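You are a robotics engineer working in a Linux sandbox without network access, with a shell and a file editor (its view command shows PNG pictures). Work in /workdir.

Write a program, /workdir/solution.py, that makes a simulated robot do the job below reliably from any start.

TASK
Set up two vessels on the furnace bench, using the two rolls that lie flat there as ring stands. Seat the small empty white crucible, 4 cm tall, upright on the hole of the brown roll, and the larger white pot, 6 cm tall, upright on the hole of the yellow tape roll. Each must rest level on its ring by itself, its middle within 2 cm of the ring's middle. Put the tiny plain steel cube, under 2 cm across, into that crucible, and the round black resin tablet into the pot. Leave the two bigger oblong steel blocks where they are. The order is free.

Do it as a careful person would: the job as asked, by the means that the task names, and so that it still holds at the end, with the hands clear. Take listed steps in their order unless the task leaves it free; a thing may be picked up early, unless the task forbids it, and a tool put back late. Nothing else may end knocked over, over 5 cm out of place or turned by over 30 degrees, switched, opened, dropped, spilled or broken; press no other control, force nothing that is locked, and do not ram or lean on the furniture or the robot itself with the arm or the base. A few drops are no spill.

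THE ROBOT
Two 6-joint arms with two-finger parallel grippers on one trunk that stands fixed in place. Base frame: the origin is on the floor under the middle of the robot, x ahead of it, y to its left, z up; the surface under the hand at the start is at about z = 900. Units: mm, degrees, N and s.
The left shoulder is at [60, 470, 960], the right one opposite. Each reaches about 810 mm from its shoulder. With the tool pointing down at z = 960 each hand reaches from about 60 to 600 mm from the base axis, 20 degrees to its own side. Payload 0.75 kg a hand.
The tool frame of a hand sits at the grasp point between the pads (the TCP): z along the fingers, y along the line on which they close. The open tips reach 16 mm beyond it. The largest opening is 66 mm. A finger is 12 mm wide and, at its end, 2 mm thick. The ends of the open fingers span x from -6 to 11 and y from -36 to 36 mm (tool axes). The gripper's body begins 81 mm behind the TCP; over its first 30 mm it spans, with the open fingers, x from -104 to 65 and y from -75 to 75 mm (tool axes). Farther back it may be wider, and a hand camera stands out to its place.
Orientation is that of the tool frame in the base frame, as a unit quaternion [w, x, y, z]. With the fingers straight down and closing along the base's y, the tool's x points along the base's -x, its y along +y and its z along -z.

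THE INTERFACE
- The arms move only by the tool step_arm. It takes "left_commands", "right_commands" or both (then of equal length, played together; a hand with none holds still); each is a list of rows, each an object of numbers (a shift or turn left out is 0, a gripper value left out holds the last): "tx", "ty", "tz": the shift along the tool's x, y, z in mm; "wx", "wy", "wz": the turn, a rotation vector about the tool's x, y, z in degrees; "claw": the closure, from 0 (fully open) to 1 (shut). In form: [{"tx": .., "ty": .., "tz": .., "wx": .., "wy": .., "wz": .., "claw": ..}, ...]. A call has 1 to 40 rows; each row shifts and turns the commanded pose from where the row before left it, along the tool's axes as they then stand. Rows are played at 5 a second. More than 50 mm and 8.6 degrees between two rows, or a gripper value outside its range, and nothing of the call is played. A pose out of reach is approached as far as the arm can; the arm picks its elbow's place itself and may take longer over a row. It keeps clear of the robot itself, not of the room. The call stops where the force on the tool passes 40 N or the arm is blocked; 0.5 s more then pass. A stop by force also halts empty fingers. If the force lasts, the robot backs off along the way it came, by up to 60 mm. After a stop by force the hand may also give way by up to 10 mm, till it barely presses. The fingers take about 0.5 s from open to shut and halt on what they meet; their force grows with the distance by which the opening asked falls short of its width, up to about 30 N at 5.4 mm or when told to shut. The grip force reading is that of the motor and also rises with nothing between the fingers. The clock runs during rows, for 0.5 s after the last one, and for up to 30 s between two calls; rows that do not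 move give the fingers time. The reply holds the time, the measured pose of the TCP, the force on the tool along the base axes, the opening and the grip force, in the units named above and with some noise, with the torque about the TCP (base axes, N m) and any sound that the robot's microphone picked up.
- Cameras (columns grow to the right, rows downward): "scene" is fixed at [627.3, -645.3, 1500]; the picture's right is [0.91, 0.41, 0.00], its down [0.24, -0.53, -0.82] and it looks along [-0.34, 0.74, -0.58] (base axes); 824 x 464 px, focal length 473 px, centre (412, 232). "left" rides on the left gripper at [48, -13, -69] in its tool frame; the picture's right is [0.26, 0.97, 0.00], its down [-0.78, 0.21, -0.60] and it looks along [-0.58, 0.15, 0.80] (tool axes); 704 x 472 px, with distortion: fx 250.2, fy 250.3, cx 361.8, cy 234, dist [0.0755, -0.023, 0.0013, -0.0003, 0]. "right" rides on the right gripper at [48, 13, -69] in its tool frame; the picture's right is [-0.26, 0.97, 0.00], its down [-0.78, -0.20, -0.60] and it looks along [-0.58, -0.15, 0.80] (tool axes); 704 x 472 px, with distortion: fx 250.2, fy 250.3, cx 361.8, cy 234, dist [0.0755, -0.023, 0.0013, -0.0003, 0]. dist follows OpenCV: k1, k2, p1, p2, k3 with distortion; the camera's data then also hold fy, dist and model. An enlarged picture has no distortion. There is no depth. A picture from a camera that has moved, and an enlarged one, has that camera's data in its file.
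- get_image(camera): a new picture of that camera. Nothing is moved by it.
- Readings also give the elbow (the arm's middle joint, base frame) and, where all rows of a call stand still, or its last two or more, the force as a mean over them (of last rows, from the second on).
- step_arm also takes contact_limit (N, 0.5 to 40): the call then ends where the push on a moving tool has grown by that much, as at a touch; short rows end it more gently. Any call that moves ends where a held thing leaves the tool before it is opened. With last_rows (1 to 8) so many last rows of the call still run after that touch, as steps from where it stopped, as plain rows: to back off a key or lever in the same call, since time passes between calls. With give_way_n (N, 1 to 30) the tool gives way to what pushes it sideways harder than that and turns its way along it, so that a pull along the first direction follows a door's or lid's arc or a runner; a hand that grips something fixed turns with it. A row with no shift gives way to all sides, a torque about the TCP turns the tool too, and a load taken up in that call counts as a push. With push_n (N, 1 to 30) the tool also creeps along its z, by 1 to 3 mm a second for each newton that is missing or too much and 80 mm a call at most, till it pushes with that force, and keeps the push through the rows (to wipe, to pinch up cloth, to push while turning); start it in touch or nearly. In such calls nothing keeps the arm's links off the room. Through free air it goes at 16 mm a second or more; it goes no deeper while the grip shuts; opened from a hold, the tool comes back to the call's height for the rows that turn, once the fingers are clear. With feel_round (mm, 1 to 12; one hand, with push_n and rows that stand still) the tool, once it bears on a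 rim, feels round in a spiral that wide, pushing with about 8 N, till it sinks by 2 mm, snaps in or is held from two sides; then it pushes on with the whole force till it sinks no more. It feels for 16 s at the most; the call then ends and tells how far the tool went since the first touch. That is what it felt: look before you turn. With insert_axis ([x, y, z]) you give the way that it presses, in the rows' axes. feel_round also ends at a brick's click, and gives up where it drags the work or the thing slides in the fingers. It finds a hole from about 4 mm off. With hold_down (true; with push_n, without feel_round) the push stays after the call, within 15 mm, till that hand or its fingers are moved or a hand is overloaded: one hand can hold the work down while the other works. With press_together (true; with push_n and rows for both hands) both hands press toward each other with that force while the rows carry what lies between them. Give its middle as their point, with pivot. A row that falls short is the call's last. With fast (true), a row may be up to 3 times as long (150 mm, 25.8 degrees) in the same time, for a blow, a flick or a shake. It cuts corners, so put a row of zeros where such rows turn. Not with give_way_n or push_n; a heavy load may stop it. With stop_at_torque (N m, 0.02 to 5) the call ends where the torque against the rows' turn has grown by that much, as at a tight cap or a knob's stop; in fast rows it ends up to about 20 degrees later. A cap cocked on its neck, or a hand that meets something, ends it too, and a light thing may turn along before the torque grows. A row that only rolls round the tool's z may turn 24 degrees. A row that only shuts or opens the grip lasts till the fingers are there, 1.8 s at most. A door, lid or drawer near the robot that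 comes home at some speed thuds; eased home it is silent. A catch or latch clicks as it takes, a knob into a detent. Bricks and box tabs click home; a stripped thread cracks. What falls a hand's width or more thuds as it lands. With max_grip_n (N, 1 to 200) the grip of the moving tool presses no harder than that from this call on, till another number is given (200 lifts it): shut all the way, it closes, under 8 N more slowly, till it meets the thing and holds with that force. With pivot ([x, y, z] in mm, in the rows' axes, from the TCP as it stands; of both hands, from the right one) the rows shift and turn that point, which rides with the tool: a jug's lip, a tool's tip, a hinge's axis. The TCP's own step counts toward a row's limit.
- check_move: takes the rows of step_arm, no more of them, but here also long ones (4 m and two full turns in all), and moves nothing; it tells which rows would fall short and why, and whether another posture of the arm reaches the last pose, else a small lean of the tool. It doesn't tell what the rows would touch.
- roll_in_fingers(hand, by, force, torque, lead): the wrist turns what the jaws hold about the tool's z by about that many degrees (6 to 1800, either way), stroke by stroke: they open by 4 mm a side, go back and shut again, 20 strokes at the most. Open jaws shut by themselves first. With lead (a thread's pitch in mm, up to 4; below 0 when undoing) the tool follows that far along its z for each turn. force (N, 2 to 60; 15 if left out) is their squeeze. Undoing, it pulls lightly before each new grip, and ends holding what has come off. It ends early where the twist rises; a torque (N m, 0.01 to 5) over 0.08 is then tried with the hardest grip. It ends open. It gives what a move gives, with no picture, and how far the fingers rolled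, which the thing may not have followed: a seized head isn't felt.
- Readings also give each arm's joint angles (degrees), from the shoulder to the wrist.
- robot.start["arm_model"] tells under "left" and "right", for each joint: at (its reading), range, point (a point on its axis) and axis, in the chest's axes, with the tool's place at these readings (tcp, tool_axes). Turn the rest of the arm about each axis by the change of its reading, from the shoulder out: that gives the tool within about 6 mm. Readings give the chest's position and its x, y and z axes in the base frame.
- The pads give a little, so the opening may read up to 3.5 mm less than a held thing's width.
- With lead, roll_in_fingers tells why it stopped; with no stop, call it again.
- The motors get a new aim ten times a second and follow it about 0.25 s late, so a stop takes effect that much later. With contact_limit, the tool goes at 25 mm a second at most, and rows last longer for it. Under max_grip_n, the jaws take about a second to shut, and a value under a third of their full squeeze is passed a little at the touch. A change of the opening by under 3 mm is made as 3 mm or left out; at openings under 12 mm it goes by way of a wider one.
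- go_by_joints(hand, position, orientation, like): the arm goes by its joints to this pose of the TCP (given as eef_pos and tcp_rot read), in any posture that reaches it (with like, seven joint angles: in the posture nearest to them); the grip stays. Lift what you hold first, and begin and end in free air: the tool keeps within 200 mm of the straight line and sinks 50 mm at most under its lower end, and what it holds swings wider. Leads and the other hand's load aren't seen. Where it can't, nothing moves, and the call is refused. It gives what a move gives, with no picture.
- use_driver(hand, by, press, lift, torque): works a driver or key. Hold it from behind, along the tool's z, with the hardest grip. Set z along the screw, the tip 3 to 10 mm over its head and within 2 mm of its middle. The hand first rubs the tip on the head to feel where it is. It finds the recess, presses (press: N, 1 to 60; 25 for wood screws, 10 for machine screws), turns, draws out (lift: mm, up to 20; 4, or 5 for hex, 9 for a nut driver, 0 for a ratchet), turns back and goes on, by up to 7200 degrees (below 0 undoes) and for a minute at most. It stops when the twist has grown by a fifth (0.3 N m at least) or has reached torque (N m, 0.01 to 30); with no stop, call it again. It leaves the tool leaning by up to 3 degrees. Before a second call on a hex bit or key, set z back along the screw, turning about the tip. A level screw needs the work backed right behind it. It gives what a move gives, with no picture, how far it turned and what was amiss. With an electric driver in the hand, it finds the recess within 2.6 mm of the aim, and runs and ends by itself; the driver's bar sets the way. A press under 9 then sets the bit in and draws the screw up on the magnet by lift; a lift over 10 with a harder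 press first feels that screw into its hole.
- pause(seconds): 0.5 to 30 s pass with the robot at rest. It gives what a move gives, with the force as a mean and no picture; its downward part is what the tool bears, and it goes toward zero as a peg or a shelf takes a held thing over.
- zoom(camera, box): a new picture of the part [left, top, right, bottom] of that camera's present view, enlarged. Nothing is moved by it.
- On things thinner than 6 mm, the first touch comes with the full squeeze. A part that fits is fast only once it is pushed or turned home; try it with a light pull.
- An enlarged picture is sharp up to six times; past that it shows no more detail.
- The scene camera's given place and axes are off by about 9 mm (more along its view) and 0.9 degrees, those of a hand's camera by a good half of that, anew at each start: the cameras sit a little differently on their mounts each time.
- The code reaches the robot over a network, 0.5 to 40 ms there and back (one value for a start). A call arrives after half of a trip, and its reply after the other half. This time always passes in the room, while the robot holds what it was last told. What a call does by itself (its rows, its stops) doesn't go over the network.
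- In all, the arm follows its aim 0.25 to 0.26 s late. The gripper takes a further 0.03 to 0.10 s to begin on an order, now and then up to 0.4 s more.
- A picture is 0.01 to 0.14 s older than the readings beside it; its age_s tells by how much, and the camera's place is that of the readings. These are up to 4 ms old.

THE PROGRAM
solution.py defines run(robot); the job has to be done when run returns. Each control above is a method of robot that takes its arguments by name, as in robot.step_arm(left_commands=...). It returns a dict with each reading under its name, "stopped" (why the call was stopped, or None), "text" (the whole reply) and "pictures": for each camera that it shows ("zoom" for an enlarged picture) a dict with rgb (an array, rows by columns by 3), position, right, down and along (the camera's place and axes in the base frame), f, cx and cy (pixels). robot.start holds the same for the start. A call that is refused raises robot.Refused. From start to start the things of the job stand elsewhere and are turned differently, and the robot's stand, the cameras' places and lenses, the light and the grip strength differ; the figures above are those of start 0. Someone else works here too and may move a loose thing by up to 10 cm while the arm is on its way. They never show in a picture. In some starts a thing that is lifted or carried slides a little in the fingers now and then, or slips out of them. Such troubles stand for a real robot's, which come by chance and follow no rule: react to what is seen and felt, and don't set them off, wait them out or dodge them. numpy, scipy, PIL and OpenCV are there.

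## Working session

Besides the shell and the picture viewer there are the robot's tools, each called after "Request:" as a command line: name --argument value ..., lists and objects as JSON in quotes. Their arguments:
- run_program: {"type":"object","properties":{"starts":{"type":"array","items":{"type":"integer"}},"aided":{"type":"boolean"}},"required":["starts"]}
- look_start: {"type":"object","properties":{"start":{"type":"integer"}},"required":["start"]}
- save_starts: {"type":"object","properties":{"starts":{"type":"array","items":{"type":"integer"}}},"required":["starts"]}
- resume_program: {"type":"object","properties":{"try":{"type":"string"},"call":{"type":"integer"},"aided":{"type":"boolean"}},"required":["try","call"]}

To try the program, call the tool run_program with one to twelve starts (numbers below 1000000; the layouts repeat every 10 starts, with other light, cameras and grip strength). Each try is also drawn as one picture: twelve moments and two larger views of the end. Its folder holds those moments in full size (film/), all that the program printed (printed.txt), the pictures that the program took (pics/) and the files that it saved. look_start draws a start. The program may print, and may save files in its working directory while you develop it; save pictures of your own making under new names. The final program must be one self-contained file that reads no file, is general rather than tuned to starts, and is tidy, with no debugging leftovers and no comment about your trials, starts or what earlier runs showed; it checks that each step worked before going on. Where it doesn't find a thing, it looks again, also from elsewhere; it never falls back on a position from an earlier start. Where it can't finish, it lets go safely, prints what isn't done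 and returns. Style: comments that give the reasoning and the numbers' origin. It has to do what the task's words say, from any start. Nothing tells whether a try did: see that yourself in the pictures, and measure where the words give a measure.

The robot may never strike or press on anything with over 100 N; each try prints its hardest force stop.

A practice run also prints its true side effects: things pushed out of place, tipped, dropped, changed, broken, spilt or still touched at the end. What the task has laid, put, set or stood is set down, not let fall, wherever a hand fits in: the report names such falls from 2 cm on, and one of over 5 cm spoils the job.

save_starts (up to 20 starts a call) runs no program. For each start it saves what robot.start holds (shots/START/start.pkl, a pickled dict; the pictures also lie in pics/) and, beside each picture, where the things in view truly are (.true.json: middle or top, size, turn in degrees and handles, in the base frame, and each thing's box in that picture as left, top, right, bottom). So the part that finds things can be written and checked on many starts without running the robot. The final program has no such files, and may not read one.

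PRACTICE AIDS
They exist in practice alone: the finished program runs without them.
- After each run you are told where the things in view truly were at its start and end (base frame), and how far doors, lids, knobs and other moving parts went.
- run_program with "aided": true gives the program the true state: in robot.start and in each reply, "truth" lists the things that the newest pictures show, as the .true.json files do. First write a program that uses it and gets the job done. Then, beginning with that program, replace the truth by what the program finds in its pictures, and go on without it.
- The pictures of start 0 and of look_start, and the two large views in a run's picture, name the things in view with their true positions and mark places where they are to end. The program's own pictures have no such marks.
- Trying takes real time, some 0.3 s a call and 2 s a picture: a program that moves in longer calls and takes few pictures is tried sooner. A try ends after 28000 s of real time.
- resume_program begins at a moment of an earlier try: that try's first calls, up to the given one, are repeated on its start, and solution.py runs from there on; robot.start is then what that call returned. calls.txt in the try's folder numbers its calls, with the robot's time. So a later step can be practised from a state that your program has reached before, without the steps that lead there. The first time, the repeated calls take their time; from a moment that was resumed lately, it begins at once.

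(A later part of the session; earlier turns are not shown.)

View /tmp/c108.png

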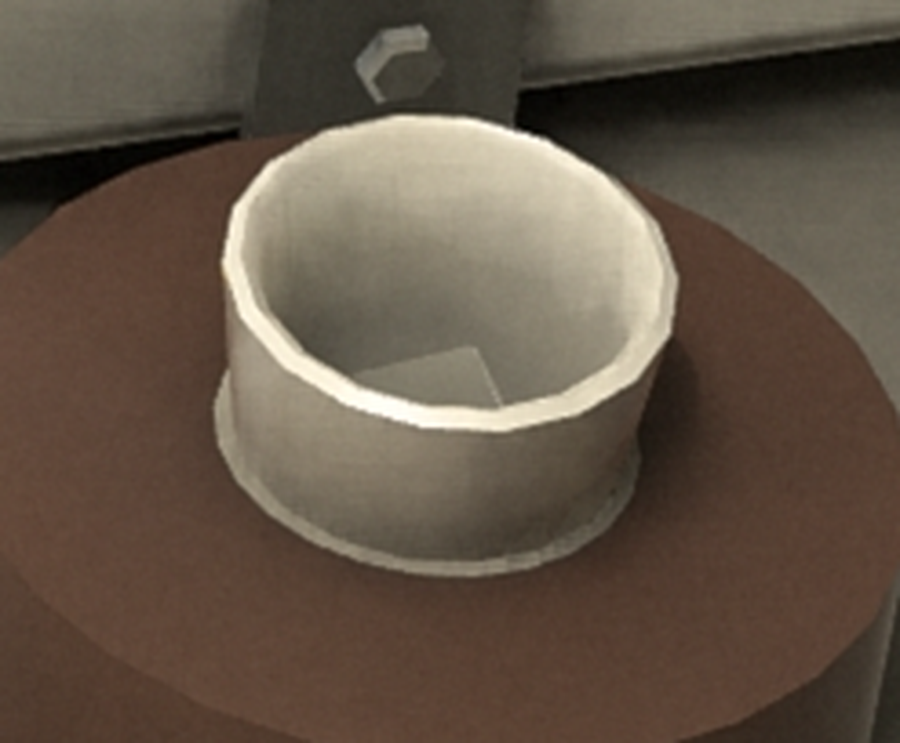

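```bash
cd /workdir && sed -n 1010,1480p solution.py
```

```text
        usable = free & (blurred(seen, 8) > 0.02)
        rest, fits = self.unexplained(view, thing), []
        starts = self.candidates(rest, thing, spots[usable], thing.rests)
        if thing.last_seen is not None:
            starts += self.candidates(rest, thing, spots[usable], thing.falls)
            starts += self.lodged(rest, thing)
        for start, solids in itertools.product(starts, thing.variants):
            spread = ON_BENCH * [1, 1, 1, 1, 1, isinstance(thing.shape, Box) or lean(start) > 45]
            if perched(thing.shape, start):
                spread = np.maximum(spread, PERCHED)
            # The camera's height is as unsure as 2 mm, which from near by changes a thing's size.
            loose = np.maximum(spread, [0, 0, 2, 0, 0, 0])
            outline, T = self.try_pose(rest, thing, solids, start, loose)
            if outline and recognised(outline) and thing.colour(self.colour(view, thing, T)):
                # It takes a clearly better fit to change one's mind about which side is up.
                fits.append((outline.support + 0.04 * (solids is thing.solids), solids,
                             raised(T, start[2, 3] - T[2, 3]), spread))
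        if fits:
            _, thing.solids, T, spread = max(fits, key=lambda fit: fit[0])
            # The wide spread ties the new place to the errors of the camera that saw it.
            self.put(thing, T, spread * [6, 6, 1, 1, 1, 1])
            self.state, self.covariance = self.fit(
                view, self.outlines(view, [thing], self.state), self.state, self.covariance, (3, 2))
        return bool(fits)

    def look_inside(self, view, thing):
        """1 if a view shows a thing in its vessel, -1 if that looks empty, 0 if it cannot tell."""
        vessel = thing.vessel
        T = inv(self.camera(view)) @ self.pose(vessel)
        eye, mouth = place(inv(T)), vessel.shape.radii[-1] - vessel.shape.wall
        if eye[2] < vessel.height or view.scale(place(T)) * mouth < 22:
            return 0
        # The middle of the vessel at the height of a content's top, where it is seen past the rim.
        points = grid(*2 * [np.arange(-13, 13, 0.5)], [22])
        points = points[norm(points[:, :2]) < 13]
        crossing = points + (eye - points) * (vessel.height - 22) / (eye[2] - 22)
        seen = apply(T, points)
        keep = (norm(crossing[:, :2]) < mouth - 3) & view.shows(seen)
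        keep &= ~self.screen(view)(seen, vessel)
        if keep.mean() < 0.5:
            return 0
        pixels = view.pixels(seen[keep])
        if thing.colour is is_black:
            # Against the rim, the tablet has a log brightness of -1 to -1.4. An empty floor has
            # -0.3 to -0.7, but comes near to the tablet in the hand's shadow.
            rim = apply(self.pose(vessel), vessel.shape.rings[-1] * [0.95, 0.95, 1])
            shade = np.median(view.sample(view.image, pixels), 0) - self.shade(view, rim, vessel)
            return int(shade.mean() < -1.0) - int(shade.mean() > -0.85)
        # An empty vessel is softly shaded, by under 0.1 a pixel. The cube's edges have 0.13 or
        # more, unless only its far side is seen against the wall.
        edges = np.percentile(view.sample(view.strength, pixels), 97)
        return int(edges > 0.125) - int(edges < 0.1 and keep.mean() > 0.65)

    def find_furniture(self, view):
        """The robot stands somewhere in front of the bench, about square to it."""
        furniture, spots = self.furniture, grid(np.arange(150, 480, 5), np.arange(-520, 200, 5),
                                                [BENCH_Z])
        # A fit is easily caught by neighbouring edges. So it is begun again from around the best
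        # so far, with another height of the camera and another x, y and yaw of the furniture.
        varied = np.eye(len(self.state))[[2, *furniture.slot.start + np.array([0, 1, 5])]]
        kicks = grid([0, -8, 8], [0, -12, 12], [0, -12, 12], [0, -1.2, 1.2]) @ varied
        for T in self.candidates(view, furniture, spots, furniture.rests, self.screen(view)):
            self.put(furniture, T, [30, 30, 0.3, 0.05, 0.05, 2])
            outlines, support, best = self.outlines(view, [furniture], self.state), 0, self.state
            for kick in np.tile(kicks, (2, 1)) if outlines else ():
                state, covariance = self.fit(view, outlines, best + kick, self.covariance,
                                             (9, 6, 4, 3, 2, 2))
                if outlines[0].support > support:
                    support, best = outlines[0].support, state
            if support > 0.55:
                self.state, self.covariance = best, covariance
                # From now on the things tell more: its corners are round and its seams many.
                furniture.count = 1
                return True
            furniture.base = None
        return False


# ---------------------------------------------------------------------------------------------
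# Choosing poses and ways.
# ---------------------------------------------------------------------------------------------

# The joints' ranges, less a reserve. With a straighter elbow, friction alone reads as the 40 N
# that stop a move; with a straighter wrist, its two rolls swing about.
LOWEST = np.array([-170, -95, 30, -110, 15, -165])
HIGHEST = np.array([170, 65, 165, 110, 122, 165])

# Surface points of the arm, each part with the margin that it keeps beyond an obstacle's own.
TIP_SKIN, ROOT_SKIN, LINK_SKIN = FINGER_TIP.skin(2.5), FINGER_ROOT.skin(10), LINK.skin(30)
HAND_SKINS = [part.skin(14) for part in (HAND_CAMERA, *HAND_PARTS)]
AMPLE = 20.0  # more room than this is worth nothing
TRAVEL_ROOM = 10.0  # a moving tool strays from its line by up to this much


class Planner:
    """What an arm would meet with a given opening, and with a thing `held` at a pose in the tool.

    The `partner` is the thing that the fingers are meant to come close to. The other arm only
    counts if it is among the `bystanders`: it is moved away before the work begins.
    """

    def __init__(self, world, arm, opening, busy=None, held=None, partner=None, bystanders=()):
        self.arm, self.errors, self.start = arm, world.state[arm.slot], world.tool(arm)
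        self.loaded = held is not None
        # A thing never sits in the hand quite as planned, so the reserves may then be drawn on.
        self.slack = 1.0 if arm.load else 0.0
        self.parts = [(0, LINK_SKIN, 10), (1, LINK_SKIN, 10)]
        self.parts += [(2, skin, 5) for skin in HAND_SKINS]
        for frame in finger_frames(opening):
            self.parts += [(2, apply(frame, TIP_SKIN), 0), (2, apply(frame, ROOT_SKIN), 2)]
        if self.loaded:
            self.parts.append((2, apply(held, busy.shape.skin(6)), 0))
        room = inv(world.pose(world.furniture))
        bench, plate, *tall = world.furniture.solids + world.fittings
        self.obstacles = [(bench, room, 2), (plate, room, 1.5)] + [(box, room, 3.5) for box in tall]
        for thing in world.placed():
            if thing is partner or thing is not busy:
                margin = 1 if thing is partner else world.berth
                self.obstacles.append((thing.shape, inv(world.pose(thing)), margin))
        if not busy and not partner:  # a vessel that has slipped away may stand on a roll
            self.obstacles += [(roll.shape, inv(raised(world.pose(roll), lost.height)), WIDE_BERTH)
                               for roll in world.placed() if roll.name.endswith("roll")
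                               for lost in world.things.values()
                               if lost.shape.wall and lost.handled and lost.missing]
        for other in bystanders:
            self.obstacles += [(box, inv(T), 30) for box, T in world.arm_solids(other)[1]]

    def joints(self, poses):
        return self.arm.joints_for(poses, self.errors)

    def strain(self, poses):
        """The cost of the postures; infinite beyond the joints' ranges."""
        q = self.joints(poses)
        _, _, elbow, roll, wrist, spin = q.T
        cost = (0.002 * np.maximum(65 - elbow, 0) ** 3 + 5 * (roll / 60) ** 2 + 6 * (spin / 90) ** 2
                + 0.8 * np.maximum(np.abs(wrist - 72) - 38, 0))
        excess = np.maximum(LOWEST - q, q - HIGHEST).max(-1)
        return np.where(excess < 3 * self.slack, cost + 30 * np.maximum(excess, 0), np.inf)

    def gaps(self, poses):
        """For each obstacle and each pose, the gap beyond the margins."""
        gaps = np.full((len(self.obstacles), len(poses)), AMPLE)
        frames = (*self.arm.links(self.arm.inverse(poses))[:2], poses)
        for gap, (solid, T, margin) in zip(gaps, self.obstacles):
            local = [T @ frame for frame in frames]
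            for link, cloud, own in self.parts:
                middle = cloud.mean(0, keepdims=True)
                rough = solid.distance(apply(local[link], middle))[:, 0]
                near = rough - norm(cloud - middle).max() - margin - own < gap
                if near.any():
                    exact = solid.distance(apply(local[link][near], cloud)).min(1)
                    gap[near] = np.minimum(gap[near], exact - margin - own)
        return gaps

    def in_between(self, point, eyes):
        """How many obstacles are at the sight lines from some eyes to a point."""
        return sum(solid.hides(apply(T, point[None])[0], apply(T, eyes), grow)
                   for solid, T, _ in self.obstacles for grow in (0, 8))

    def room(self, poses):
        return self.gaps(poses).min(0)

    def cost(self, *stages):
        """The cost of passing through several stacks of poses: strain and lack of room."""
        cost = np.max([self.strain(poses) for poses in stages], 0)
        gaps = np.full((len(self.obstacles), len(cost)), AMPLE)
        for poses in stages:
            alive = np.isfinite(cost) & (gaps >= -self.slack).all(0)
            if alive.any():
                gaps[:, alive] = np.minimum(gaps[:, alive], self.gaps(poses[alive]))
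        tightness = 100 / (1.5 + np.maximum(gaps, -1)) - 100 / (1.5 + AMPLE)
        return np.where((gaps >= -self.slack).all(0), cost + tightness.sum(0), np.inf)

    def waypoints(self, goal, needed):
        """The start and the goal, then poses above and behind these and the way between them."""
        ends = np.array([self.start, goal])
        # The shortest turn of the hand may cross the end of a joint's range; the joints' own way
        # never does. It tilts the hand, though, which is undone for a load.
        between = self.arm.forward(np.linspace(*self.arm.inverse(ends), 5)[1:-1])
        if self.loaded:
            tilts = np.degrees(np.cross(between[:, :3, :3] @ self.start[2, :3], UP))
            between = nudge(between, np.c_[0 * tilts, tilts])
        offsets = shift(grid([0, -70, -150], [0], [0, 30, 70, 130]))
        poses = [backed(ends, 50)]
        for T in (*ends, nudge(self.start, difference(goal, self.start) / 2)):
            outward = place(T) - self.arm.shoulder
            neutral = np.degrees(np.arctan2(outward[1], outward[0])) - azimuth_of(T)
            poses += [offsets[1:] @ T, offsets[::3] @ nudge(T, [0, 0, 0, 0, 0, neutral])]
        poses = np.concatenate(poses + [offsets[::2] @ T for T in between])
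        poses = poses[np.isfinite(self.strain(poses))]
        return np.concatenate([ends, poses[self.room(poses) > needed]])

    def passable(self, A, B, needed):
        poses = np.concatenate([[A], line(A, B, 12)])
        q = self.joints(poses)
        ends = q[[0, -1]]
        if ((q < np.minimum(LOWEST, ends.min(0) - 1))
                | (q > np.maximum(HIGHEST, ends.max(0) + 1))).any():
            return False
        if np.abs(np.diff(q, axis=0)).max() > 25:
            return False
        # Near an end that has little room itself, the way need only open up gradually.
        room = self.room(poses)
        ramps = [room[end] - 0.5 + norm(place(poses) - place(poses[end])) * needed / 100
                 for end in (0, -1)]
        return (room >= np.minimum(np.min(ramps, 0), needed)).all()

    def route(self, goal, needed):
        """The corners of the shortest way with the needed room; none if there is no such way.

        Testing a leg is slow, so only those of the best way so far are tested.
        """
        nodes = self.waypoints(goal, needed)
        steps = difference(nodes[:, None], nodes[None])
        lengths = norm(steps[..., :3]) + norm(steps[..., 3:]) + 40
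        if self.loaded:  # a load is carried low and well back from the bench's edge
            inward, _, height = apply(self.obstacles[0][1], place(nodes)).T
            risk = height + 4 * np.maximum(70 - inward, 0)
            lengths *= 1 + (risk[:, None] + risk) / 200
        np.fill_diagonal(lengths, 0)
        clear = set()
        while True:
            distances, before = dijkstra(lengths, indices=0, return_predecessors=True)
            if not np.isfinite(distances[1]):
                return []
            way = [1]
            while way[0] != 0:
                way.insert(0, before[way[0]])
            for a, b in zip(way, way[1:]):
                if (a, b) not in clear and not self.passable(nodes[a], nodes[b], needed):
                    lengths[a, b] = 0
                    break
                clear.add((a, b))
            else:
                return nodes[way]


# ---------------------------------------------------------------------------------------------
# Moving and looking.
# ---------------------------------------------------------------------------------------------

BRISK, CAREFUL, GENTLE = 30, 18, 5  # mm in a row, at five rows a second


class Driver:
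    """The robot's calls; each reply goes into the world."""

    def __init__(self, robot):
        self.robot, self.world = robot, World(robot.start)
        self.arms, self.things = self.world.arms, self.world.things

    def play(self, arm, rows, **options):
        try:
            reply = self.robot.step_arm(**{arm.name + "_commands": rows}, **options)
        except self.robot.Refused as refusal:
            raise Mishap(f"a move was refused: {refusal}")
        before = arm.forward(arm.joints)
        for each in self.arms.values():
            each.read(reply)
        step = difference(arm.forward(arm.joints), before)
        self.world.arm_moved(arm, norm(step[:3]) + 3 * norm(step[3:]))
        if reply["stopped"]:
            arm.command = arm.joints + arm.droop
            raise Mishap(f"the {arm.name} arm stopped: {reply['stopped']}")

    def send(self, arm, commands):
        """Play joint commands. A last row stands still, so the next picture is taken at rest."""
        commands = np.array([arm.command, *commands, commands[-1]])
        T = arm.forward(commands)
        steps = difference(inv(T[:-1]) @ T[1:], np.eye(4))
        rows = [dict(zip(("tx", "ty", "tz", "wx", "wy", "wz"), step)) for step in steps.tolist()]
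        for first in range(0, len(rows), 40):
            self.play(arm, rows[first:first + 40])
            arm.command = commands[min(first + 40, len(rows))]

    def relax(self, arm):
        """Stop pressing: friction alone keeps the joints where they are."""
        self.send(arm, np.linspace(arm.command, arm.joints + arm.droop, 3)[1:])

    def follow(self, arm, poses, touching=False):
        """Move the tool through true poses, leading each joint by its friction."""
        path = arm.joints_for(poses, self.world.state[arm.slot])
        side = np.clip((arm.command - arm.joints - arm.droop) / arm.friction, -1, 1)
        commands = [arm.command]
        for before, q in zip([arm.joints, *path], path):
            # A wish to turn by 0.06 degrees takes the lead right across to that side.
            side = np.clip(side + (q - before) / 0.03, -1, 1)
            aim = q + arm.droop + side * arm.friction
            step = difference(arm.forward(aim), arm.forward(commands[-1]))
            count = int(max(norm(step[:3]) / 45, norm(step[3:]) / 8)) + 1  # the rows' limits
            commands += list(np.linspace(commands[-1], aim, count + 1)[1:])
        self.send(arm, commands[1:])
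        if not touching:
            # After a long move the miss is mostly a new droop; after a short one, half is chance.
            missed = np.clip(path[-1] - arm.joints, -1.5, 1.5) * (np.abs(side) == 1)
            far = min(norm(place(arm.forward(commands[-1]) - arm.forward(commands[0]))) / 100, 1)
            arm.droop += (0.45 + 0.35 * far) * missed
            arm.friction = np.clip(arm.friction + 0.15 * (1 - far) * side * missed,
                                   0.5 * FRICTION, 1.6 * FRICTION)

    def miss(self, arm, T):
        """How far the tool is from a pose, counting a degree as half a millimetre."""
        step = difference(T, self.world.tool(arm))
        return max(norm(step[:3]), norm(step[3:]) / 2)

    def go(self, arm, T, pace, within=np.inf, touching=False):
        """Go straight to a pose, and correct what the readings then show beyond `within`."""
        for _ in range(4):
            self.follow(arm, line(self.world.tool(arm), T, pace), touching)
            if self.miss(arm, T) < within:
                break

    def held(self, arm):
        """The pose of an arm's load in its tool frame."""
        return inv(self.world.tool(arm)) @ self.world.pose(arm.load) if arm.load else None

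    def planner(self, arm, partner=None):
        others = [other for other in self.arms.values() if other is not arm]
        return Planner(self.world, arm, arm.opening, arm.load, self.held(arm), partner, others)

    def travel(self, arm, goal):
        """Go round all obstacles to a pose; if it has to be through a narrow place, slowly."""
        for room, pace in ((TRAVEL_ROOM, CAREFUL if arm.load else BRISK), (3, GENTLE)):
            corners = self.planner(arm).route(goal, room)
            legs = [line(A, B, pace) for A, B in zip(corners, corners[1:])]
            if legs:
                return self.follow(arm, np.concatenate(legs))
        raise Mishap(f"there is no clear way for the {arm.name} hand")

    def open_to(self, arm, opening, **options):
        self.play(arm, [{"claw": float(np.clip(1 - opening / MAX_OPENING, 0, 1))}, {}], **options)

    def picture(self, camera, around=None, span=None):
        """A new view; or one of `span` mm around a point, which is None if it is out of sight."""
        if around is None:
            view = View(camera, self.robot.get_image(camera=camera)["pictures"][camera])
        else:
            whole = View(camera, self.robot.start["pictures"][camera])
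            point = apply(inv(self.world.camera(whole)), around[None])
            if not whole.shows(point)[0]:
                return None
            half = whole.size * np.clip(span * whole.scale(point) / whole.size[1], 1 / 12, 1 / 2)
            middle = np.clip(whole.pixels(point)[0], half, whole.size - half)
            box = [int(edge) for edge in (*(middle - half), *(middle + half))]
            view = View(camera, self.robot.zoom(camera=camera, box=box)["pictures"]["zoom"])
        if camera in self.arms:  # the joints creep a little even at rest
            arm = self.arms[camera]
            arm.joints = arm.inverse(view.given @ inv(arm.mount))
        return view

    def study(self, view, near=None):
        """Take in a view and search it for what is missing. Returns the things that it shows."""
        if view is None:
            return []
        shown = self.world.absorb(view)
        for thing in self.things.values():
            if thing.vessel and thing.vessel.missing:
                continue  # seen in a vessel that is not known, it would seem to lie on the bench
            vote = 0
            if (thing.missing or thing.inside) and thing.vessel in shown:
                vote = self.world.look_inside(view, thing)
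                thing.votes += vote
            if thing.inside:
                thing.base = None
            elif thing.missing and vote <= 0 and self.world.find(view, thing, near):
                shown.append(thing)
        return shown


# ---------------------------------------------------------------------------------------------
# Ways to take a thing and places to leave it.
# ---------------------------------------------------------------------------------------------

# For each thing: how far below its top the fingertips go, and the best tilt of the tool.
# The vessels are held above their centres of mass. The pot's rim is only 2 mm narrower than the
# open hand, so it is taken aslant and lower down. The contents are held near their tops, so that
# they reach down into the vessels, which the fingers can enter by about 10 mm only.
GRIPS = {"cube": ((6, 8), 0), "tablet": ((6,), 0), "crucible": ((10,), 20), "pot": ((28, 34), 40)}
PINCH_DEPTH = 10  # where the open hand has no room, a vessel is pinched by its wall, this far down
AZIMUTHS, TILTS = np.arange(0, 360, 15), np.arange(-60, 71, 5)
SKEWS = np.array([0, -12, 12, -24, 24])  # a box that is met askew turns between the fingers
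GRIP_FORCE = 15   # N; some fifteen times the weight of a filled vessel
STANDOFF = 45     # the hand stops and looks this far from a thing

Transfer = collections.namedtuple("Transfer", "cost thing goal arm grip skew width opening")
IMPOSSIBLE = Transfer(np.inf, *[None] * 7)


def above(poses, height):
    """Raised, and from 10 mm on drawn back, so that an arm at full stretch can still follow."""
    return shift(height * UP - 0.4 * max(height - 10, 0) * poses[..., :3, 2] * [1, 1, 0]) @ poses


def grips(thing):
    """Kinds of grip: a tool pose in the thing's frame, the turns about the thing's axis by which
    it may be varied, the width between the fingers, and a cost."""
    depths, best_tilt = GRIPS[thing.name]
    shape = thing.shape
    height = min(solids[0].heights[-1] for solids in thing.variants)  # whichever side is up
    for tilt in TILTS:
        tool = heading(0, tilt) @ shift(-TIP)
        for rank, depth in enumerate(depths):
            # Slanting fingers reach a little past the widest place, so that their pads lie on it.
            T = shift([4 * np.sin(np.radians(tilt)), 0, height - depth]) @ tool
            cost = 0.2 * abs(tilt - best_tilt) + 4 * rank
            if isinstance(shape, Box):
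                for quarter in range(4):
                    width = 2 * shape.half[1 - quarter % 2]
                    yield about("z", 90 * quarter) @ T, SKEWS, width, cost
            else:
                width = 2 * np.interp(height - depth, shape.heights, shape.radii)
                yield T, AZIMUTHS, width, cost
        if shape.wall and abs(tilt) <= 40:
            # A slanting finger crosses the wall on a chord; its middle is put on the radius.
            ahead = 0.6 * PINCH_DEPTH * np.tan(np.radians(tilt))
            for side in (-1, 1):
                at = [ahead, side * (shape.radii[-1] - shape.wall), height - PINCH_DEPTH]
                yield shift(at) @ tool, AZIMUTHS, shape.wall + 1, 40 + 0.3 * abs(tilt)
    if isinstance(shape, Round) and not shape.wall:  # a tablet on its edge is taken by its faces
        for side in (-90, 90):
            tool = about("x", side) @ heading(0, 90) @ shift(-TIP)
            yield shift([-shape.radii[0] / 3, 0, height / 2]) @ tool, AZIMUTHS, height, 0


class Stand:
    """A goal: the thing stands upright on a free spot, or at a height over a partner's foot."""

    over, within = staticmethod(above), 2.0

    def __init__(self, world, partner=None, height=0, spot=None):
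        self.world, self.partner, self.height, self.spot = world, partner, height, spot

    def __str__(self):
        return f"the {self.partner.name}" if self.partner else "a free spot"

    def point(self):
        foot = place(self.world.pose(self.partner)) if self.partner else self.spot
        return foot + self.height * UP

    def opening(self, width):
        return min(width + 16, MAX_OPENING)

    def ends(self, thing, helds, width):
        """For each way to hold the thing: tool poses for letting go, and their own costs."""
        T = inv(helds)[:, None]
        return shift(self.point()) @ about("z", AZIMUTHS - azimuth_of(T)) @ T, 0


class Fill(Stand):
    """A goal: the thing is let go as deep in a vessel as the fingers can reach."""

    over, within = staticmethod(raised), 1.2

    def __init__(self, world, vessel):
        super().__init__(world, vessel)

    def opening(self, width):
        return width + 2.5

    def ends(self, thing, helds, width):
        # The part of the fingers that is 8 mm behind their tips is kept on the vessel's axis.
        tilts, heights = np.arange(-20, 41, 10), self.partner.height + np.arange(-14, 12, 0.5)
        poses = shift(np.outer(heights, UP)) @ (heading(0, tilts) @ shift(8 * UP - TIP))[:, None]
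        skin = np.concatenate(apply(np.array(finger_frames(self.opening(width))), TIP_SKIN))
        fits = self.partner.shape.distance(apply(poses, skin)).min(-1) > 2.5
        poses = about("z", AZIMUTHS)[:, None] @ poses[np.arange(len(tilts)), fits.argmax(1)]
        poses = poses.reshape(1, -1, 4, 4)
        things = poses @ helds[:, None]
        fall = apply(things, thing.shape.middle[None])[..., 0, 2] - thing.height / 2 - FLOOR
        return shift(self.point()) @ poses, 8 * fall + 0.3 * lean(things)
```

```bash
cd /workdir && sed -n 1480,1951p solution.py
```

```text
def end_costs(world, arm, thing, helds, width, goal):
    """For each way to hold a thing, the costs of the tool poses for letting it go at a goal."""
    poses, own = goal.ends(thing, helds, width)
    flat = poses.reshape(-1, 4, 4)
    planner = Planner(world, arm, goal.opening(width), thing, partner=goal.partner)
    cost = planner.cost(flat, backed(flat, 20), backed(flat, STANDOFF))
    cost += Planner(world, arm, width, thing).cost(goal.over(flat, 35)) / 4
    return own + cost.reshape(poses.shape[:2])


def plan(world, thing, goal):
    """The cheapest way for one hand to take a thing to a goal."""
    kinds, best = list(grips(thing)), IMPOSSIBLE
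    for arm, width in itertools.product(world.arms.values(), {kind[2] for kind in kinds}):
        tools, skews, _, own = map(np.array, zip(*(kind for kind in kinds if kind[2] == width)))
        poses = (world.pose(thing) @ about("z", skews) @ tools[:, None]).reshape(-1, 4, 4)
        own = own[:, None] + np.abs(skews) * isinstance(thing.shape, Box)
        # A grip that has come to nothing twice gives way to others.
        tries = sum((norm(difference(poses, T)) < 20).reshape(own.shape) for T in arm.tried)
        own += 40 * np.maximum(tries - 1, 0)
        lift = Planner(world, arm, width, thing).cost(above(poses, 25)) / 4
        stages = [backed(poses, distance) for distance in (0, 8, 16, 28, STANDOFF)]
        # The fingers come 12 mm clear of the thing on each side; where it is tight, 6 mm.
        for opening in {min(width + spare, MAX_OPENING) for spare in (24, 12)}:
            costs = lift + Planner(world, arm, opening, partner=thing).cost(*stages)
            costs = own + costs.reshape(own.shape)
            usable = np.flatnonzero(costs.min(1) < best.cost)
            if len(usable):
                totals = costs[usable].min(1) + end_costs(
                    world, arm, thing, inv(tools[usable]), width, goal).min(1)
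                k = usable[totals.argmin()]
                if totals.min() < best.cost:
                    best = Transfer(totals.min(), thing, goal, arm, tools[k],
                                    skews[k, costs[k].argmin()], width, opening)
    return best


def plan_from(world, moved, point, thing, goal):
    """The same, supposing that something stood upright at another point."""
    base = moved.base
    moved.base = nudge(shift(point), -world.state[moved.slot])
    transfer = plan(world, thing, goal)
    moved.base = base
    return transfer


def free_spots(world, thing):
    """Goals on the open bench, well back from its edge, beginning where both arms reach best."""
    spots, free = world.ground(thing, thing.shape.radius + 20)
    spots = spots[free & (GROUND[:, 0] > 55)]
    goals = []
    while len(spots) and len(goals) < 8:
        reach = np.max([norm(spots - arm.shoulder) for arm in world.arms.values()], 0)
        spot = spots[reach.argmin()]
        goals.append(Stand(world, spot=spot))
        spots = spots[norm(spots - spot) > 55]
    return goals


def seat(world, vessel, roll):
    return Stand(world, roll, roll.height - SINKS.get((vessel.name, roll.name), 0))


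def next_transfer(world, thing, goal, vessel, detours):
    """The first move toward a goal: the direct one, or one that brings the vessel to a better
    place first. Of the detours, the given ones compete with the direct move; a free spot is
    taken only if nothing else will do."""
    best = plan(world, thing, goal)
    for detour in detours + free_spots(world, vessel):
        if best.arm and not detour.partner:
            break
        then = plan_from(world, vessel, detour.point(), thing, goal).cost + 25
        if then < best.cost:
            first = plan(world, vessel, detour)
            best = first._replace(cost=then) if first.arm else best
    return best


# ---------------------------------------------------------------------------------------------
# The job.
# ---------------------------------------------------------------------------------------------

PAIRS = (("cube", "crucible", "brown roll"), ("tablet", "pot", "yellow roll"))
CENTRED, LEVEL = 8.0, 4.0  # mm and degrees; a vessel that sits worse is seated again
PRESS = 9.0  # mm beyond the touch; the soft joints make some 5 N of that
DRAW = 3.0   # mm toward the shoulder meanwhile, since the wrist gives outward under the press
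SLID = np.array([5, 0.5, 5, 2, 12, 2])  # how a thing may have moved between the pads,
NUDGED = np.array([4, 4, 0, 0, 0, 5])   # and one that was touched where it stands


class Job(Driver):

    def __init__(self, robot):
        super().__init__(robot)
        self.pairs = [[self.things[name] for name in names] for names in PAIRS]
        self.eyes = []                      # the places from which it has searched
        self.moves = collections.Counter()  # how often a thing was brought to another
        self.put_on = {}                    # what each thing was set down on, since it was lifted
        self.rethought = False              # the last approach showed another side of a box up

    # Finding things.

    def survey(self):
        """Find the furniture, then the things, beginning with the pictures that are there."""
        views = [View(camera, self.robot.start["pictures"][camera])
                 for camera in ("scene", "left", "right")]
        for _ in range(3):
            if self.world.find_furniture(views[0]):
                break
            for arm in self.arms.values():  # the hands may be in the way; behind them is free air
                self.go(arm, shift([-40, 0, 0]) @ self.world.tool(arm), BRISK)
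            views = [self.picture(view.camera) for view in views]
        else:
            raise Mishap("the bench is not to be seen")
        self.study(views[0])
        front = place(self.world.pose(self.world.furniture))[0]
        for y in (-330, 0, 330):
            self.study(self.picture("scene", np.array([front + 150, y, BENCH_Z]), 170))
        for view in views[1:]:
            self.study(view)

    def look_at(self, point):
        """Look at a point with a hand's camera: steeply, past all else, and from a new place."""
        azimuth, tilt, distance = grid(AZIMUTHS, np.arange(-45, 46, 15), [85, 150]).T
        poses = shift(point) @ heading(azimuth, tilt) @ shift(np.outer(-distance, UP))
        # What is missing may stand anywhere, so the fingertips had better stay above its height.
        tallest = max(thing.height * thing.missing for thing in self.things.values())
        too_low = np.maximum(BENCH_Z + tallest + 2 * TIP[2] - place(poses)[:, 2], 0)
        options = []
        for arm in self.arms.values():
            planner, eyes = Planner(self.world, arm, arm.opening), place(poses @ arm.mount)
            slant = np.degrees(np.arccos((eyes - point)[:, 2] / norm(eyes - point)))
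            cost = planner.cost(poses) + 60 * planner.in_between(point, eyes)
            cost += slant + distance / 3 + 3 * too_low
            for earlier in self.eyes[-6:]:
                cost += np.maximum(80 - norm(eyes - earlier), 0) / 2
            options.append((cost.min(), arm, poses[cost.argmin()]))
        cost, arm, T = min(options, key=lambda option: option[0])
        if np.isfinite(cost):
            self.eyes.append(place(T @ arm.mount))
            self.take_over(arm)
            self.visit(arm, T)
            self.study(self.picture(arm.name))

    def hunt(self, thing, looks=12, enough=0.0):
        """Look for a missing thing, while the odds of the best place left are over `enough`."""
        if thing.missing and thing.last_seen is not None:
            self.study(self.picture("scene", thing.last_seen, 150))
        for _ in range(3):
            if thing.missing and thing.votes >= 0 and thing.vessel and not thing.vessel.missing:
                self.look_at(place(self.world.pose(thing.vessel)) + 22 * UP)
        for _ in range(looks):
            if not thing.missing:
                break
            point, odds = self.world.likeliest(thing)
            if odds <= enough:
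                break
            self.look_at(point + 10 * UP)
        return not thing.missing

    def watch(self, arm, thing=None):
        """Look with the hand's camera: its load must be there, and so must the given thing."""
        self.check_load(arm)
        world = self.world
        view, here = self.picture(arm.name), place(world.tool(arm))
        shown = self.study(view, here)
        touched = [each for each in world.placed() if each.doubted and world.at_hand(each)]
        if touched:  # they get a second chance, with more freedom
            for each in touched:
                world.loosen(each.slot, SLID if each.holder else NUDGED)
            shown = world.absorb(view)
        if thing and thing not in shown:
            self.study(self.picture("scene", here, 150))
            if thing.missing:
                raise Mishap(f"the {thing.name} is not where it was")
        return view

    # Losing things.

    def lose(self, thing, point, votes=0):
        """Forget where a thing is. It may have fallen into its vessel, if that is near."""
        thing.base, thing.holder, thing.last_seen = None, None, point
        thing.searched, thing.votes = 0, votes
        for content, vessel, _ in self.pairs:
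            if thing is vessel and content.inside:
                self.lose(content, point)
            elif thing is content:
                # A slip is noticed up to 60 mm of the way late.
                at = point if vessel.base is None else place(self.world.pose(vessel))
                content.vessel = vessel if norm((at - point)[:2]) < 70 else None

    def check_load(self, arm):
        thing = arm.load
        if thing and arm.opening < 0.6 * arm.gripped:
            self.lose(thing, place(self.world.pose(thing)))
            arm.load = None
            raise Mishap(f"the {thing.name} has slipped out of the fingers")

    def back_off(self, arm):
        """After a mishap, take the hand away from what it is close to, by the roomiest way."""
        planner, T = self.planner(arm), self.world.tool(arm)
        if planner.room(T[None])[0] < TRAVEL_ROOM:
            ways = [line(T, end, 5) for end in (backed(T, STANDOFF), above(T, 30))]
            self.follow(arm, max(ways, key=lambda way: planner.room(way).mean()))

    # Handling things.

    def visit(self, arm, T):
        """Travel to a pose that the job can also do without."""
        try:
            self.travel(arm, T)
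        except Mishap as mishap:
            self.recover(arm, mishap)

    def park(self, arm):
        T = shift([220, arm.shoulder[1], BENCH_Z + 220]) @ heading(0, 0)
        if self.miss(arm, T) > 30:
            self.visit(arm, T)

    def take_over(self, arm):
        """Get all arms but the given one out of the way."""
        for other in self.arms.values():
            if other is not arm:
                self.park(other)

    def close_in(self, arm, aim, within, thing):
        """Go to a pose that depends on what is seen, until a picture shows the tool there."""
        for _ in range(3):
            before = aim()
            self.go(arm, before, GENTLE, within)
            self.watch(arm, thing)
            if norm(place(aim()) - place(before)) > 10:
                raise Mishap("a thing has moved")
            if self.miss(arm, aim()) < 1.2 * within:
                break

    def pick(self, transfer):
        """Take a thing and lift it."""
        arm, thing, world = transfer.arm, transfer.thing, self.world

        def aim(distance=0):
            return backed(world.pose(thing) @ about("z", transfer.skew) @ transfer.grip, distance)

        arm.tried.append(aim())
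        self.take_over(arm)
        self.open_to(arm, transfer.opening)
        planned, solids = aim(STANDOFF), thing.solids
        self.travel(arm, planned)
        view = self.watch(arm, thing)
        # Only from near by can a cube's three sides be told apart. One change of mind will do.
        if len(thing.variants) > 1 and not self.rethought:
            world.find(view, thing, place(world.pose(thing)), 10)
        self.rethought = thing.solids is not solids
        if self.rethought or norm(difference(aim(STANDOFF), planned)) > 12:
            raise Mishap(f"from near by, the {thing.name} lies otherwise than was thought")
        self.close_in(arm, lambda: aim(25), 2.0, thing)
        if self.planner(arm, thing).room(np.array([aim(12), aim()])).min() < -2:
            raise Mishap(f"something is in the way to the {thing.name}")
        self.close_in(arm, aim, 1.5, thing)
        # The fingers centre the thing and turn it square; along their pads it stays where it is.
        held = inv(transfer.grip)
        held[[0, 2], 3] += place(inv(world.tool(arm)) @ aim())[[0, 2]]
        self.open_to(arm, 0, max_grip_n=GRIP_FORCE)
        if not max(transfer.width - 5, 0.7) < arm.opening < transfer.width + 4:  # the pads give
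            closed = arm.opening
            self.open_to(arm, transfer.opening)
            raise Mishap(f"the fingers closed to {closed:.0f} mm, not on the {thing.name}")
        world.put(thing, held, IN_HAND, arm)
        arm.load, arm.gripped, thing.handled = thing, arm.opening, True
        self.put_on[thing] = None
        self.go(arm, above(world.tool(arm), 25), GENTLE)
        self.watch(arm)

    def deliver(self, arm, width, goal):
        """Bring an arm's load to a goal, let it go there and draw back."""
        thing, world = arm.load, self.world

        def aim(height=0):
            return goal.over(goal.ends(thing, self.held(arm)[None], width)[0][0, k], height)

        if goal.partner and not self.hunt(goal.partner, looks=0):
            raise Mishap(f"the {goal.partner.name} is not where it was")
        costs = end_costs(world, arm, thing, self.held(arm)[None], width, goal)[0]
        if not np.isfinite(costs.min()):
            raise Mishap(f"this hand cannot bring the {thing.name} to {goal}")
        k = costs.argmin()
        # The way ends with the load 18 mm above the partner's top.
        lowest = apply(aim() @ self.held(arm), thing.shape.rings)[..., 2].min()
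        top = place(world.pose(goal.partner))[2] + goal.partner.height if goal.partner else lowest
        rise = 18 + max(top - lowest, 0)
        planned = aim(rise)
        self.travel(arm, planned)
        self.watch(arm, goal.partner)
        if norm(difference(aim(rise), planned)) > 12:
            raise Mishap("a thing has moved")
        self.close_in(arm, lambda: aim(rise - 10), 2.0, goal.partner)
        self.close_in(arm, lambda: aim(6), goal.within, goal.partner)
        if isinstance(goal, Fill):
            self.go(arm, aim(), GENTLE / 2)
            self.check_load(arm)
            self.let_go(arm, arm.opening + 3.5)
            self.lose(thing, goal.point(), votes=1)
            # Shut fingers come out without dragging the vessel along; they also prove it empty.
            self.open_to(arm, 0.5 * width)
        else:
            self.press_home(arm, aim())
            T = shift(goal.point()) @ about("z", azimuth_of(world.pose(thing)))
            self.let_go(arm, goal.opening(width))
            world.put(thing, T, [3, 3, 2, 4, 4, 0])
            self.put_on[thing] = goal.partner
        self.go(arm, backed(world.tool(arm), STANDOFF), GENTLE)
        if goal.partner:  # a touch may have shifted it
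            world.loosen(goal.partner.slot, [2, 2, 0, 0, 0, 0])
        self.watch(arm)

    def press_home(self, arm, T):
        """Set a load down firmly where the tool is at T.

        A crucible that is let go 1 mm above its seat pivots on one side of the hole and ends
        3 degrees askew. Pressed down, it draws the roll under its middle instead.
        """
        outward = (place(T) - arm.shoulder) * [1, 1, 0]
        pressed = shift(-PRESS * UP - DRAW * outward / norm(outward)) @ T
        way = [line(A, B, GENTLE / 2) for A, B in ((self.world.tool(arm), T), (T, pressed))]
        self.follow(arm, np.concatenate(way), touching=True)
        self.check_load(arm)
        if place(self.world.tool(arm))[2] < place(pressed)[2] + 1.5:
            raise Mishap(f"nothing bears the {arm.load.name}")
        self.relax(arm)

    def let_go(self, arm, opening):
        self.open_to(arm, opening)
        arm.load = None

    def carry_out(self, transfer):
        """Make a transfer. What cannot be brought to its goal is set down on a free spot."""
        arm, thing, goal = transfer.arm, transfer.thing, transfer.goal
        print(f"{arm.name} hand: the {thing.name} to {goal}")
        T = self.world.pose(thing)
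        stood = lean(T) < 10 and not perched(thing.shape, T)
        origin = [Stand(self.world, spot=place(T))] if stood else []
        try:
            self.pick(transfer)
        except Mishap as mishap:
            self.recover(arm, mishap)
        for goal in 3 * [goal] + origin + free_spots(self.world, thing):
            if arm.load:
                try:
                    self.deliver(arm, transfer.width, goal)
                except Mishap as mishap:
                    self.recover(arm, mishap)
        self.set_down(arm)

    def set_down(self, arm):
        """The last resort for a load: lower it onto whatever is below, and let go there."""
        if arm.load:
            thing, T = arm.load, self.world.tool(arm)
            way = line(T, raised(T, BENCH_Z - place(T)[2]), 2)
            clear = np.cumprod(self.planner(arm).room(way) > -3, dtype=bool)
            with contextlib.suppress(Mishap):  # a stop on the way down is a touch
                self.follow(arm, np.concatenate([[T], way[clear]]), touching=True)
            point = place(self.world.pose(thing))
            self.let_go(arm, arm.opening + 16)
            self.lose(thing, point)
            with contextlib.suppress(Mishap):
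                self.back_off(arm)

    def recover(self, arm, mishap):
        print(mishap)
        for step in (self.watch, self.back_off):
            try:
                step(arm)
            except Mishap as further:
                print(further)

    # The whole.

    def seated(self, vessel, roll):
        """A vessel that merely fell onto its roll does not count."""
        if vessel.missing or roll.missing or self.put_on.get(vessel) is not roll:
            return False
        T = self.world.pose(vessel)
        offset = place(T) - seat(self.world, vessel, roll).point()
        # Each new try has its own risks, so a little less is asked after the first.
        level = LEVEL + np.clip(self.moves[vessel, roll] - 1, 0, 2)
        return norm(offset[:2]) < CENTRED and abs(offset[2]) < 6 and lean(T) < level

    def next_step(self, content, vessel, roll, fill):
        """The thing to move next for one vessel, its goal, and the detours worth weighing.

        A vessel is best filled on the bench, where a touch does no harm, and seated last.
        """
        if not (self.hunt(vessel) and self.hunt(roll)):
            return None
        goals = [] if self.seated(vessel, roll) else [seat(self.world, vessel, roll)]
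        # What has most likely gone into its vessel, though unconfirmed, is not sought for long.
        looks = 2 if content.vessel and content.votes >= 0 else 12
        fill = fill and lean(self.world.pose(vessel)) < 10
        if fill and self.hunt(content, looks) and not content.inside:
            return content, Fill(self.world, vessel), goals
        return (vessel, goals[0], []) if goals else None

    def work_on(self, content, vessel, roll):
        """Fill and seat one vessel. If no way is seen to fill it, it is seated all the same."""
        doubts = 0
        for _ in range(12):
            for thing in self.things.values():  # what could be in the way must be known
                if thing not in (content, vessel, roll) and not thing.vessel:
                    self.hunt(thing, looks=2, enough=0.5)
            step = self.next_step(content, vessel, roll, fill=doubts < 2)
            if not step or doubts == 3:
                break
            thing, goal, detours = step
            if thing.missing or goal.partner.missing:
                continue
            self.world.berth = GRAZING if doubts == 1 else WIDE_BERTH
            transfer = next_transfer(self.world, thing, goal, vessel, detours)
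            if transfer.arm:
                self.moves[transfer.thing, transfer.goal.partner] += 1
                self.carry_out(transfer)
                doubts = 0
            else:
                print(f"no way is seen to bring the {thing.name} to {goal}; looking closer")
                doubts += 1
                for point in (place(self.world.pose(thing)), goal.point()):
                    self.look_at(point + 20 * UP)
            self.world.berth = WIDE_BERTH

    def inspect(self):
        """With the hands clear, look at both vessels again. Returns what is not done."""
        for _, vessel, _ in self.pairs:
            self.take_over(None)
            if vessel.base is not None:
                # The views past the fingers are too flat to show a lean well; this one counts more.
                self.world.loosen(vessel.slot, [1, 1, 1, 2, 2, 0])
                point = place(self.world.pose(vessel)) + vessel.height / 2 * UP
                if vessel not in self.study(self.picture("scene", point, 90)):
                    self.look_at(point)
        self.take_over(None)
        return self.undone()

    def undone(self):
        return ([f"the {content.name} was not seen in the {vessel.name}"
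                 for content, vessel, _ in self.pairs if not content.inside]
                + [f"the {vessel.name} does not sit level on the {roll.name}"
                   for _, vessel, roll in self.pairs if not self.seated(vessel, roll)])

    def work(self):
        self.survey()
        for _ in range(3):
            for pair in self.pairs:
                self.safely(self.work_on, *pair)
            if not self.inspect():
                break

    def safely(self, part, *arguments):
        """Do a part of the job; whatever ends it early, the hands are left empty."""
        try:
            part(*arguments)
        except Exception as error:
            print(f"broken off: {error}")
            for arm in self.arms.values():
                self.set_down(arm)


def run(robot):
    job = Job(robot)
    job.safely(job.work)
    undone = job.undone()
    print("Not done: " + "; ".join(undone) if undone else "Both vessels are seated and filled.")
```

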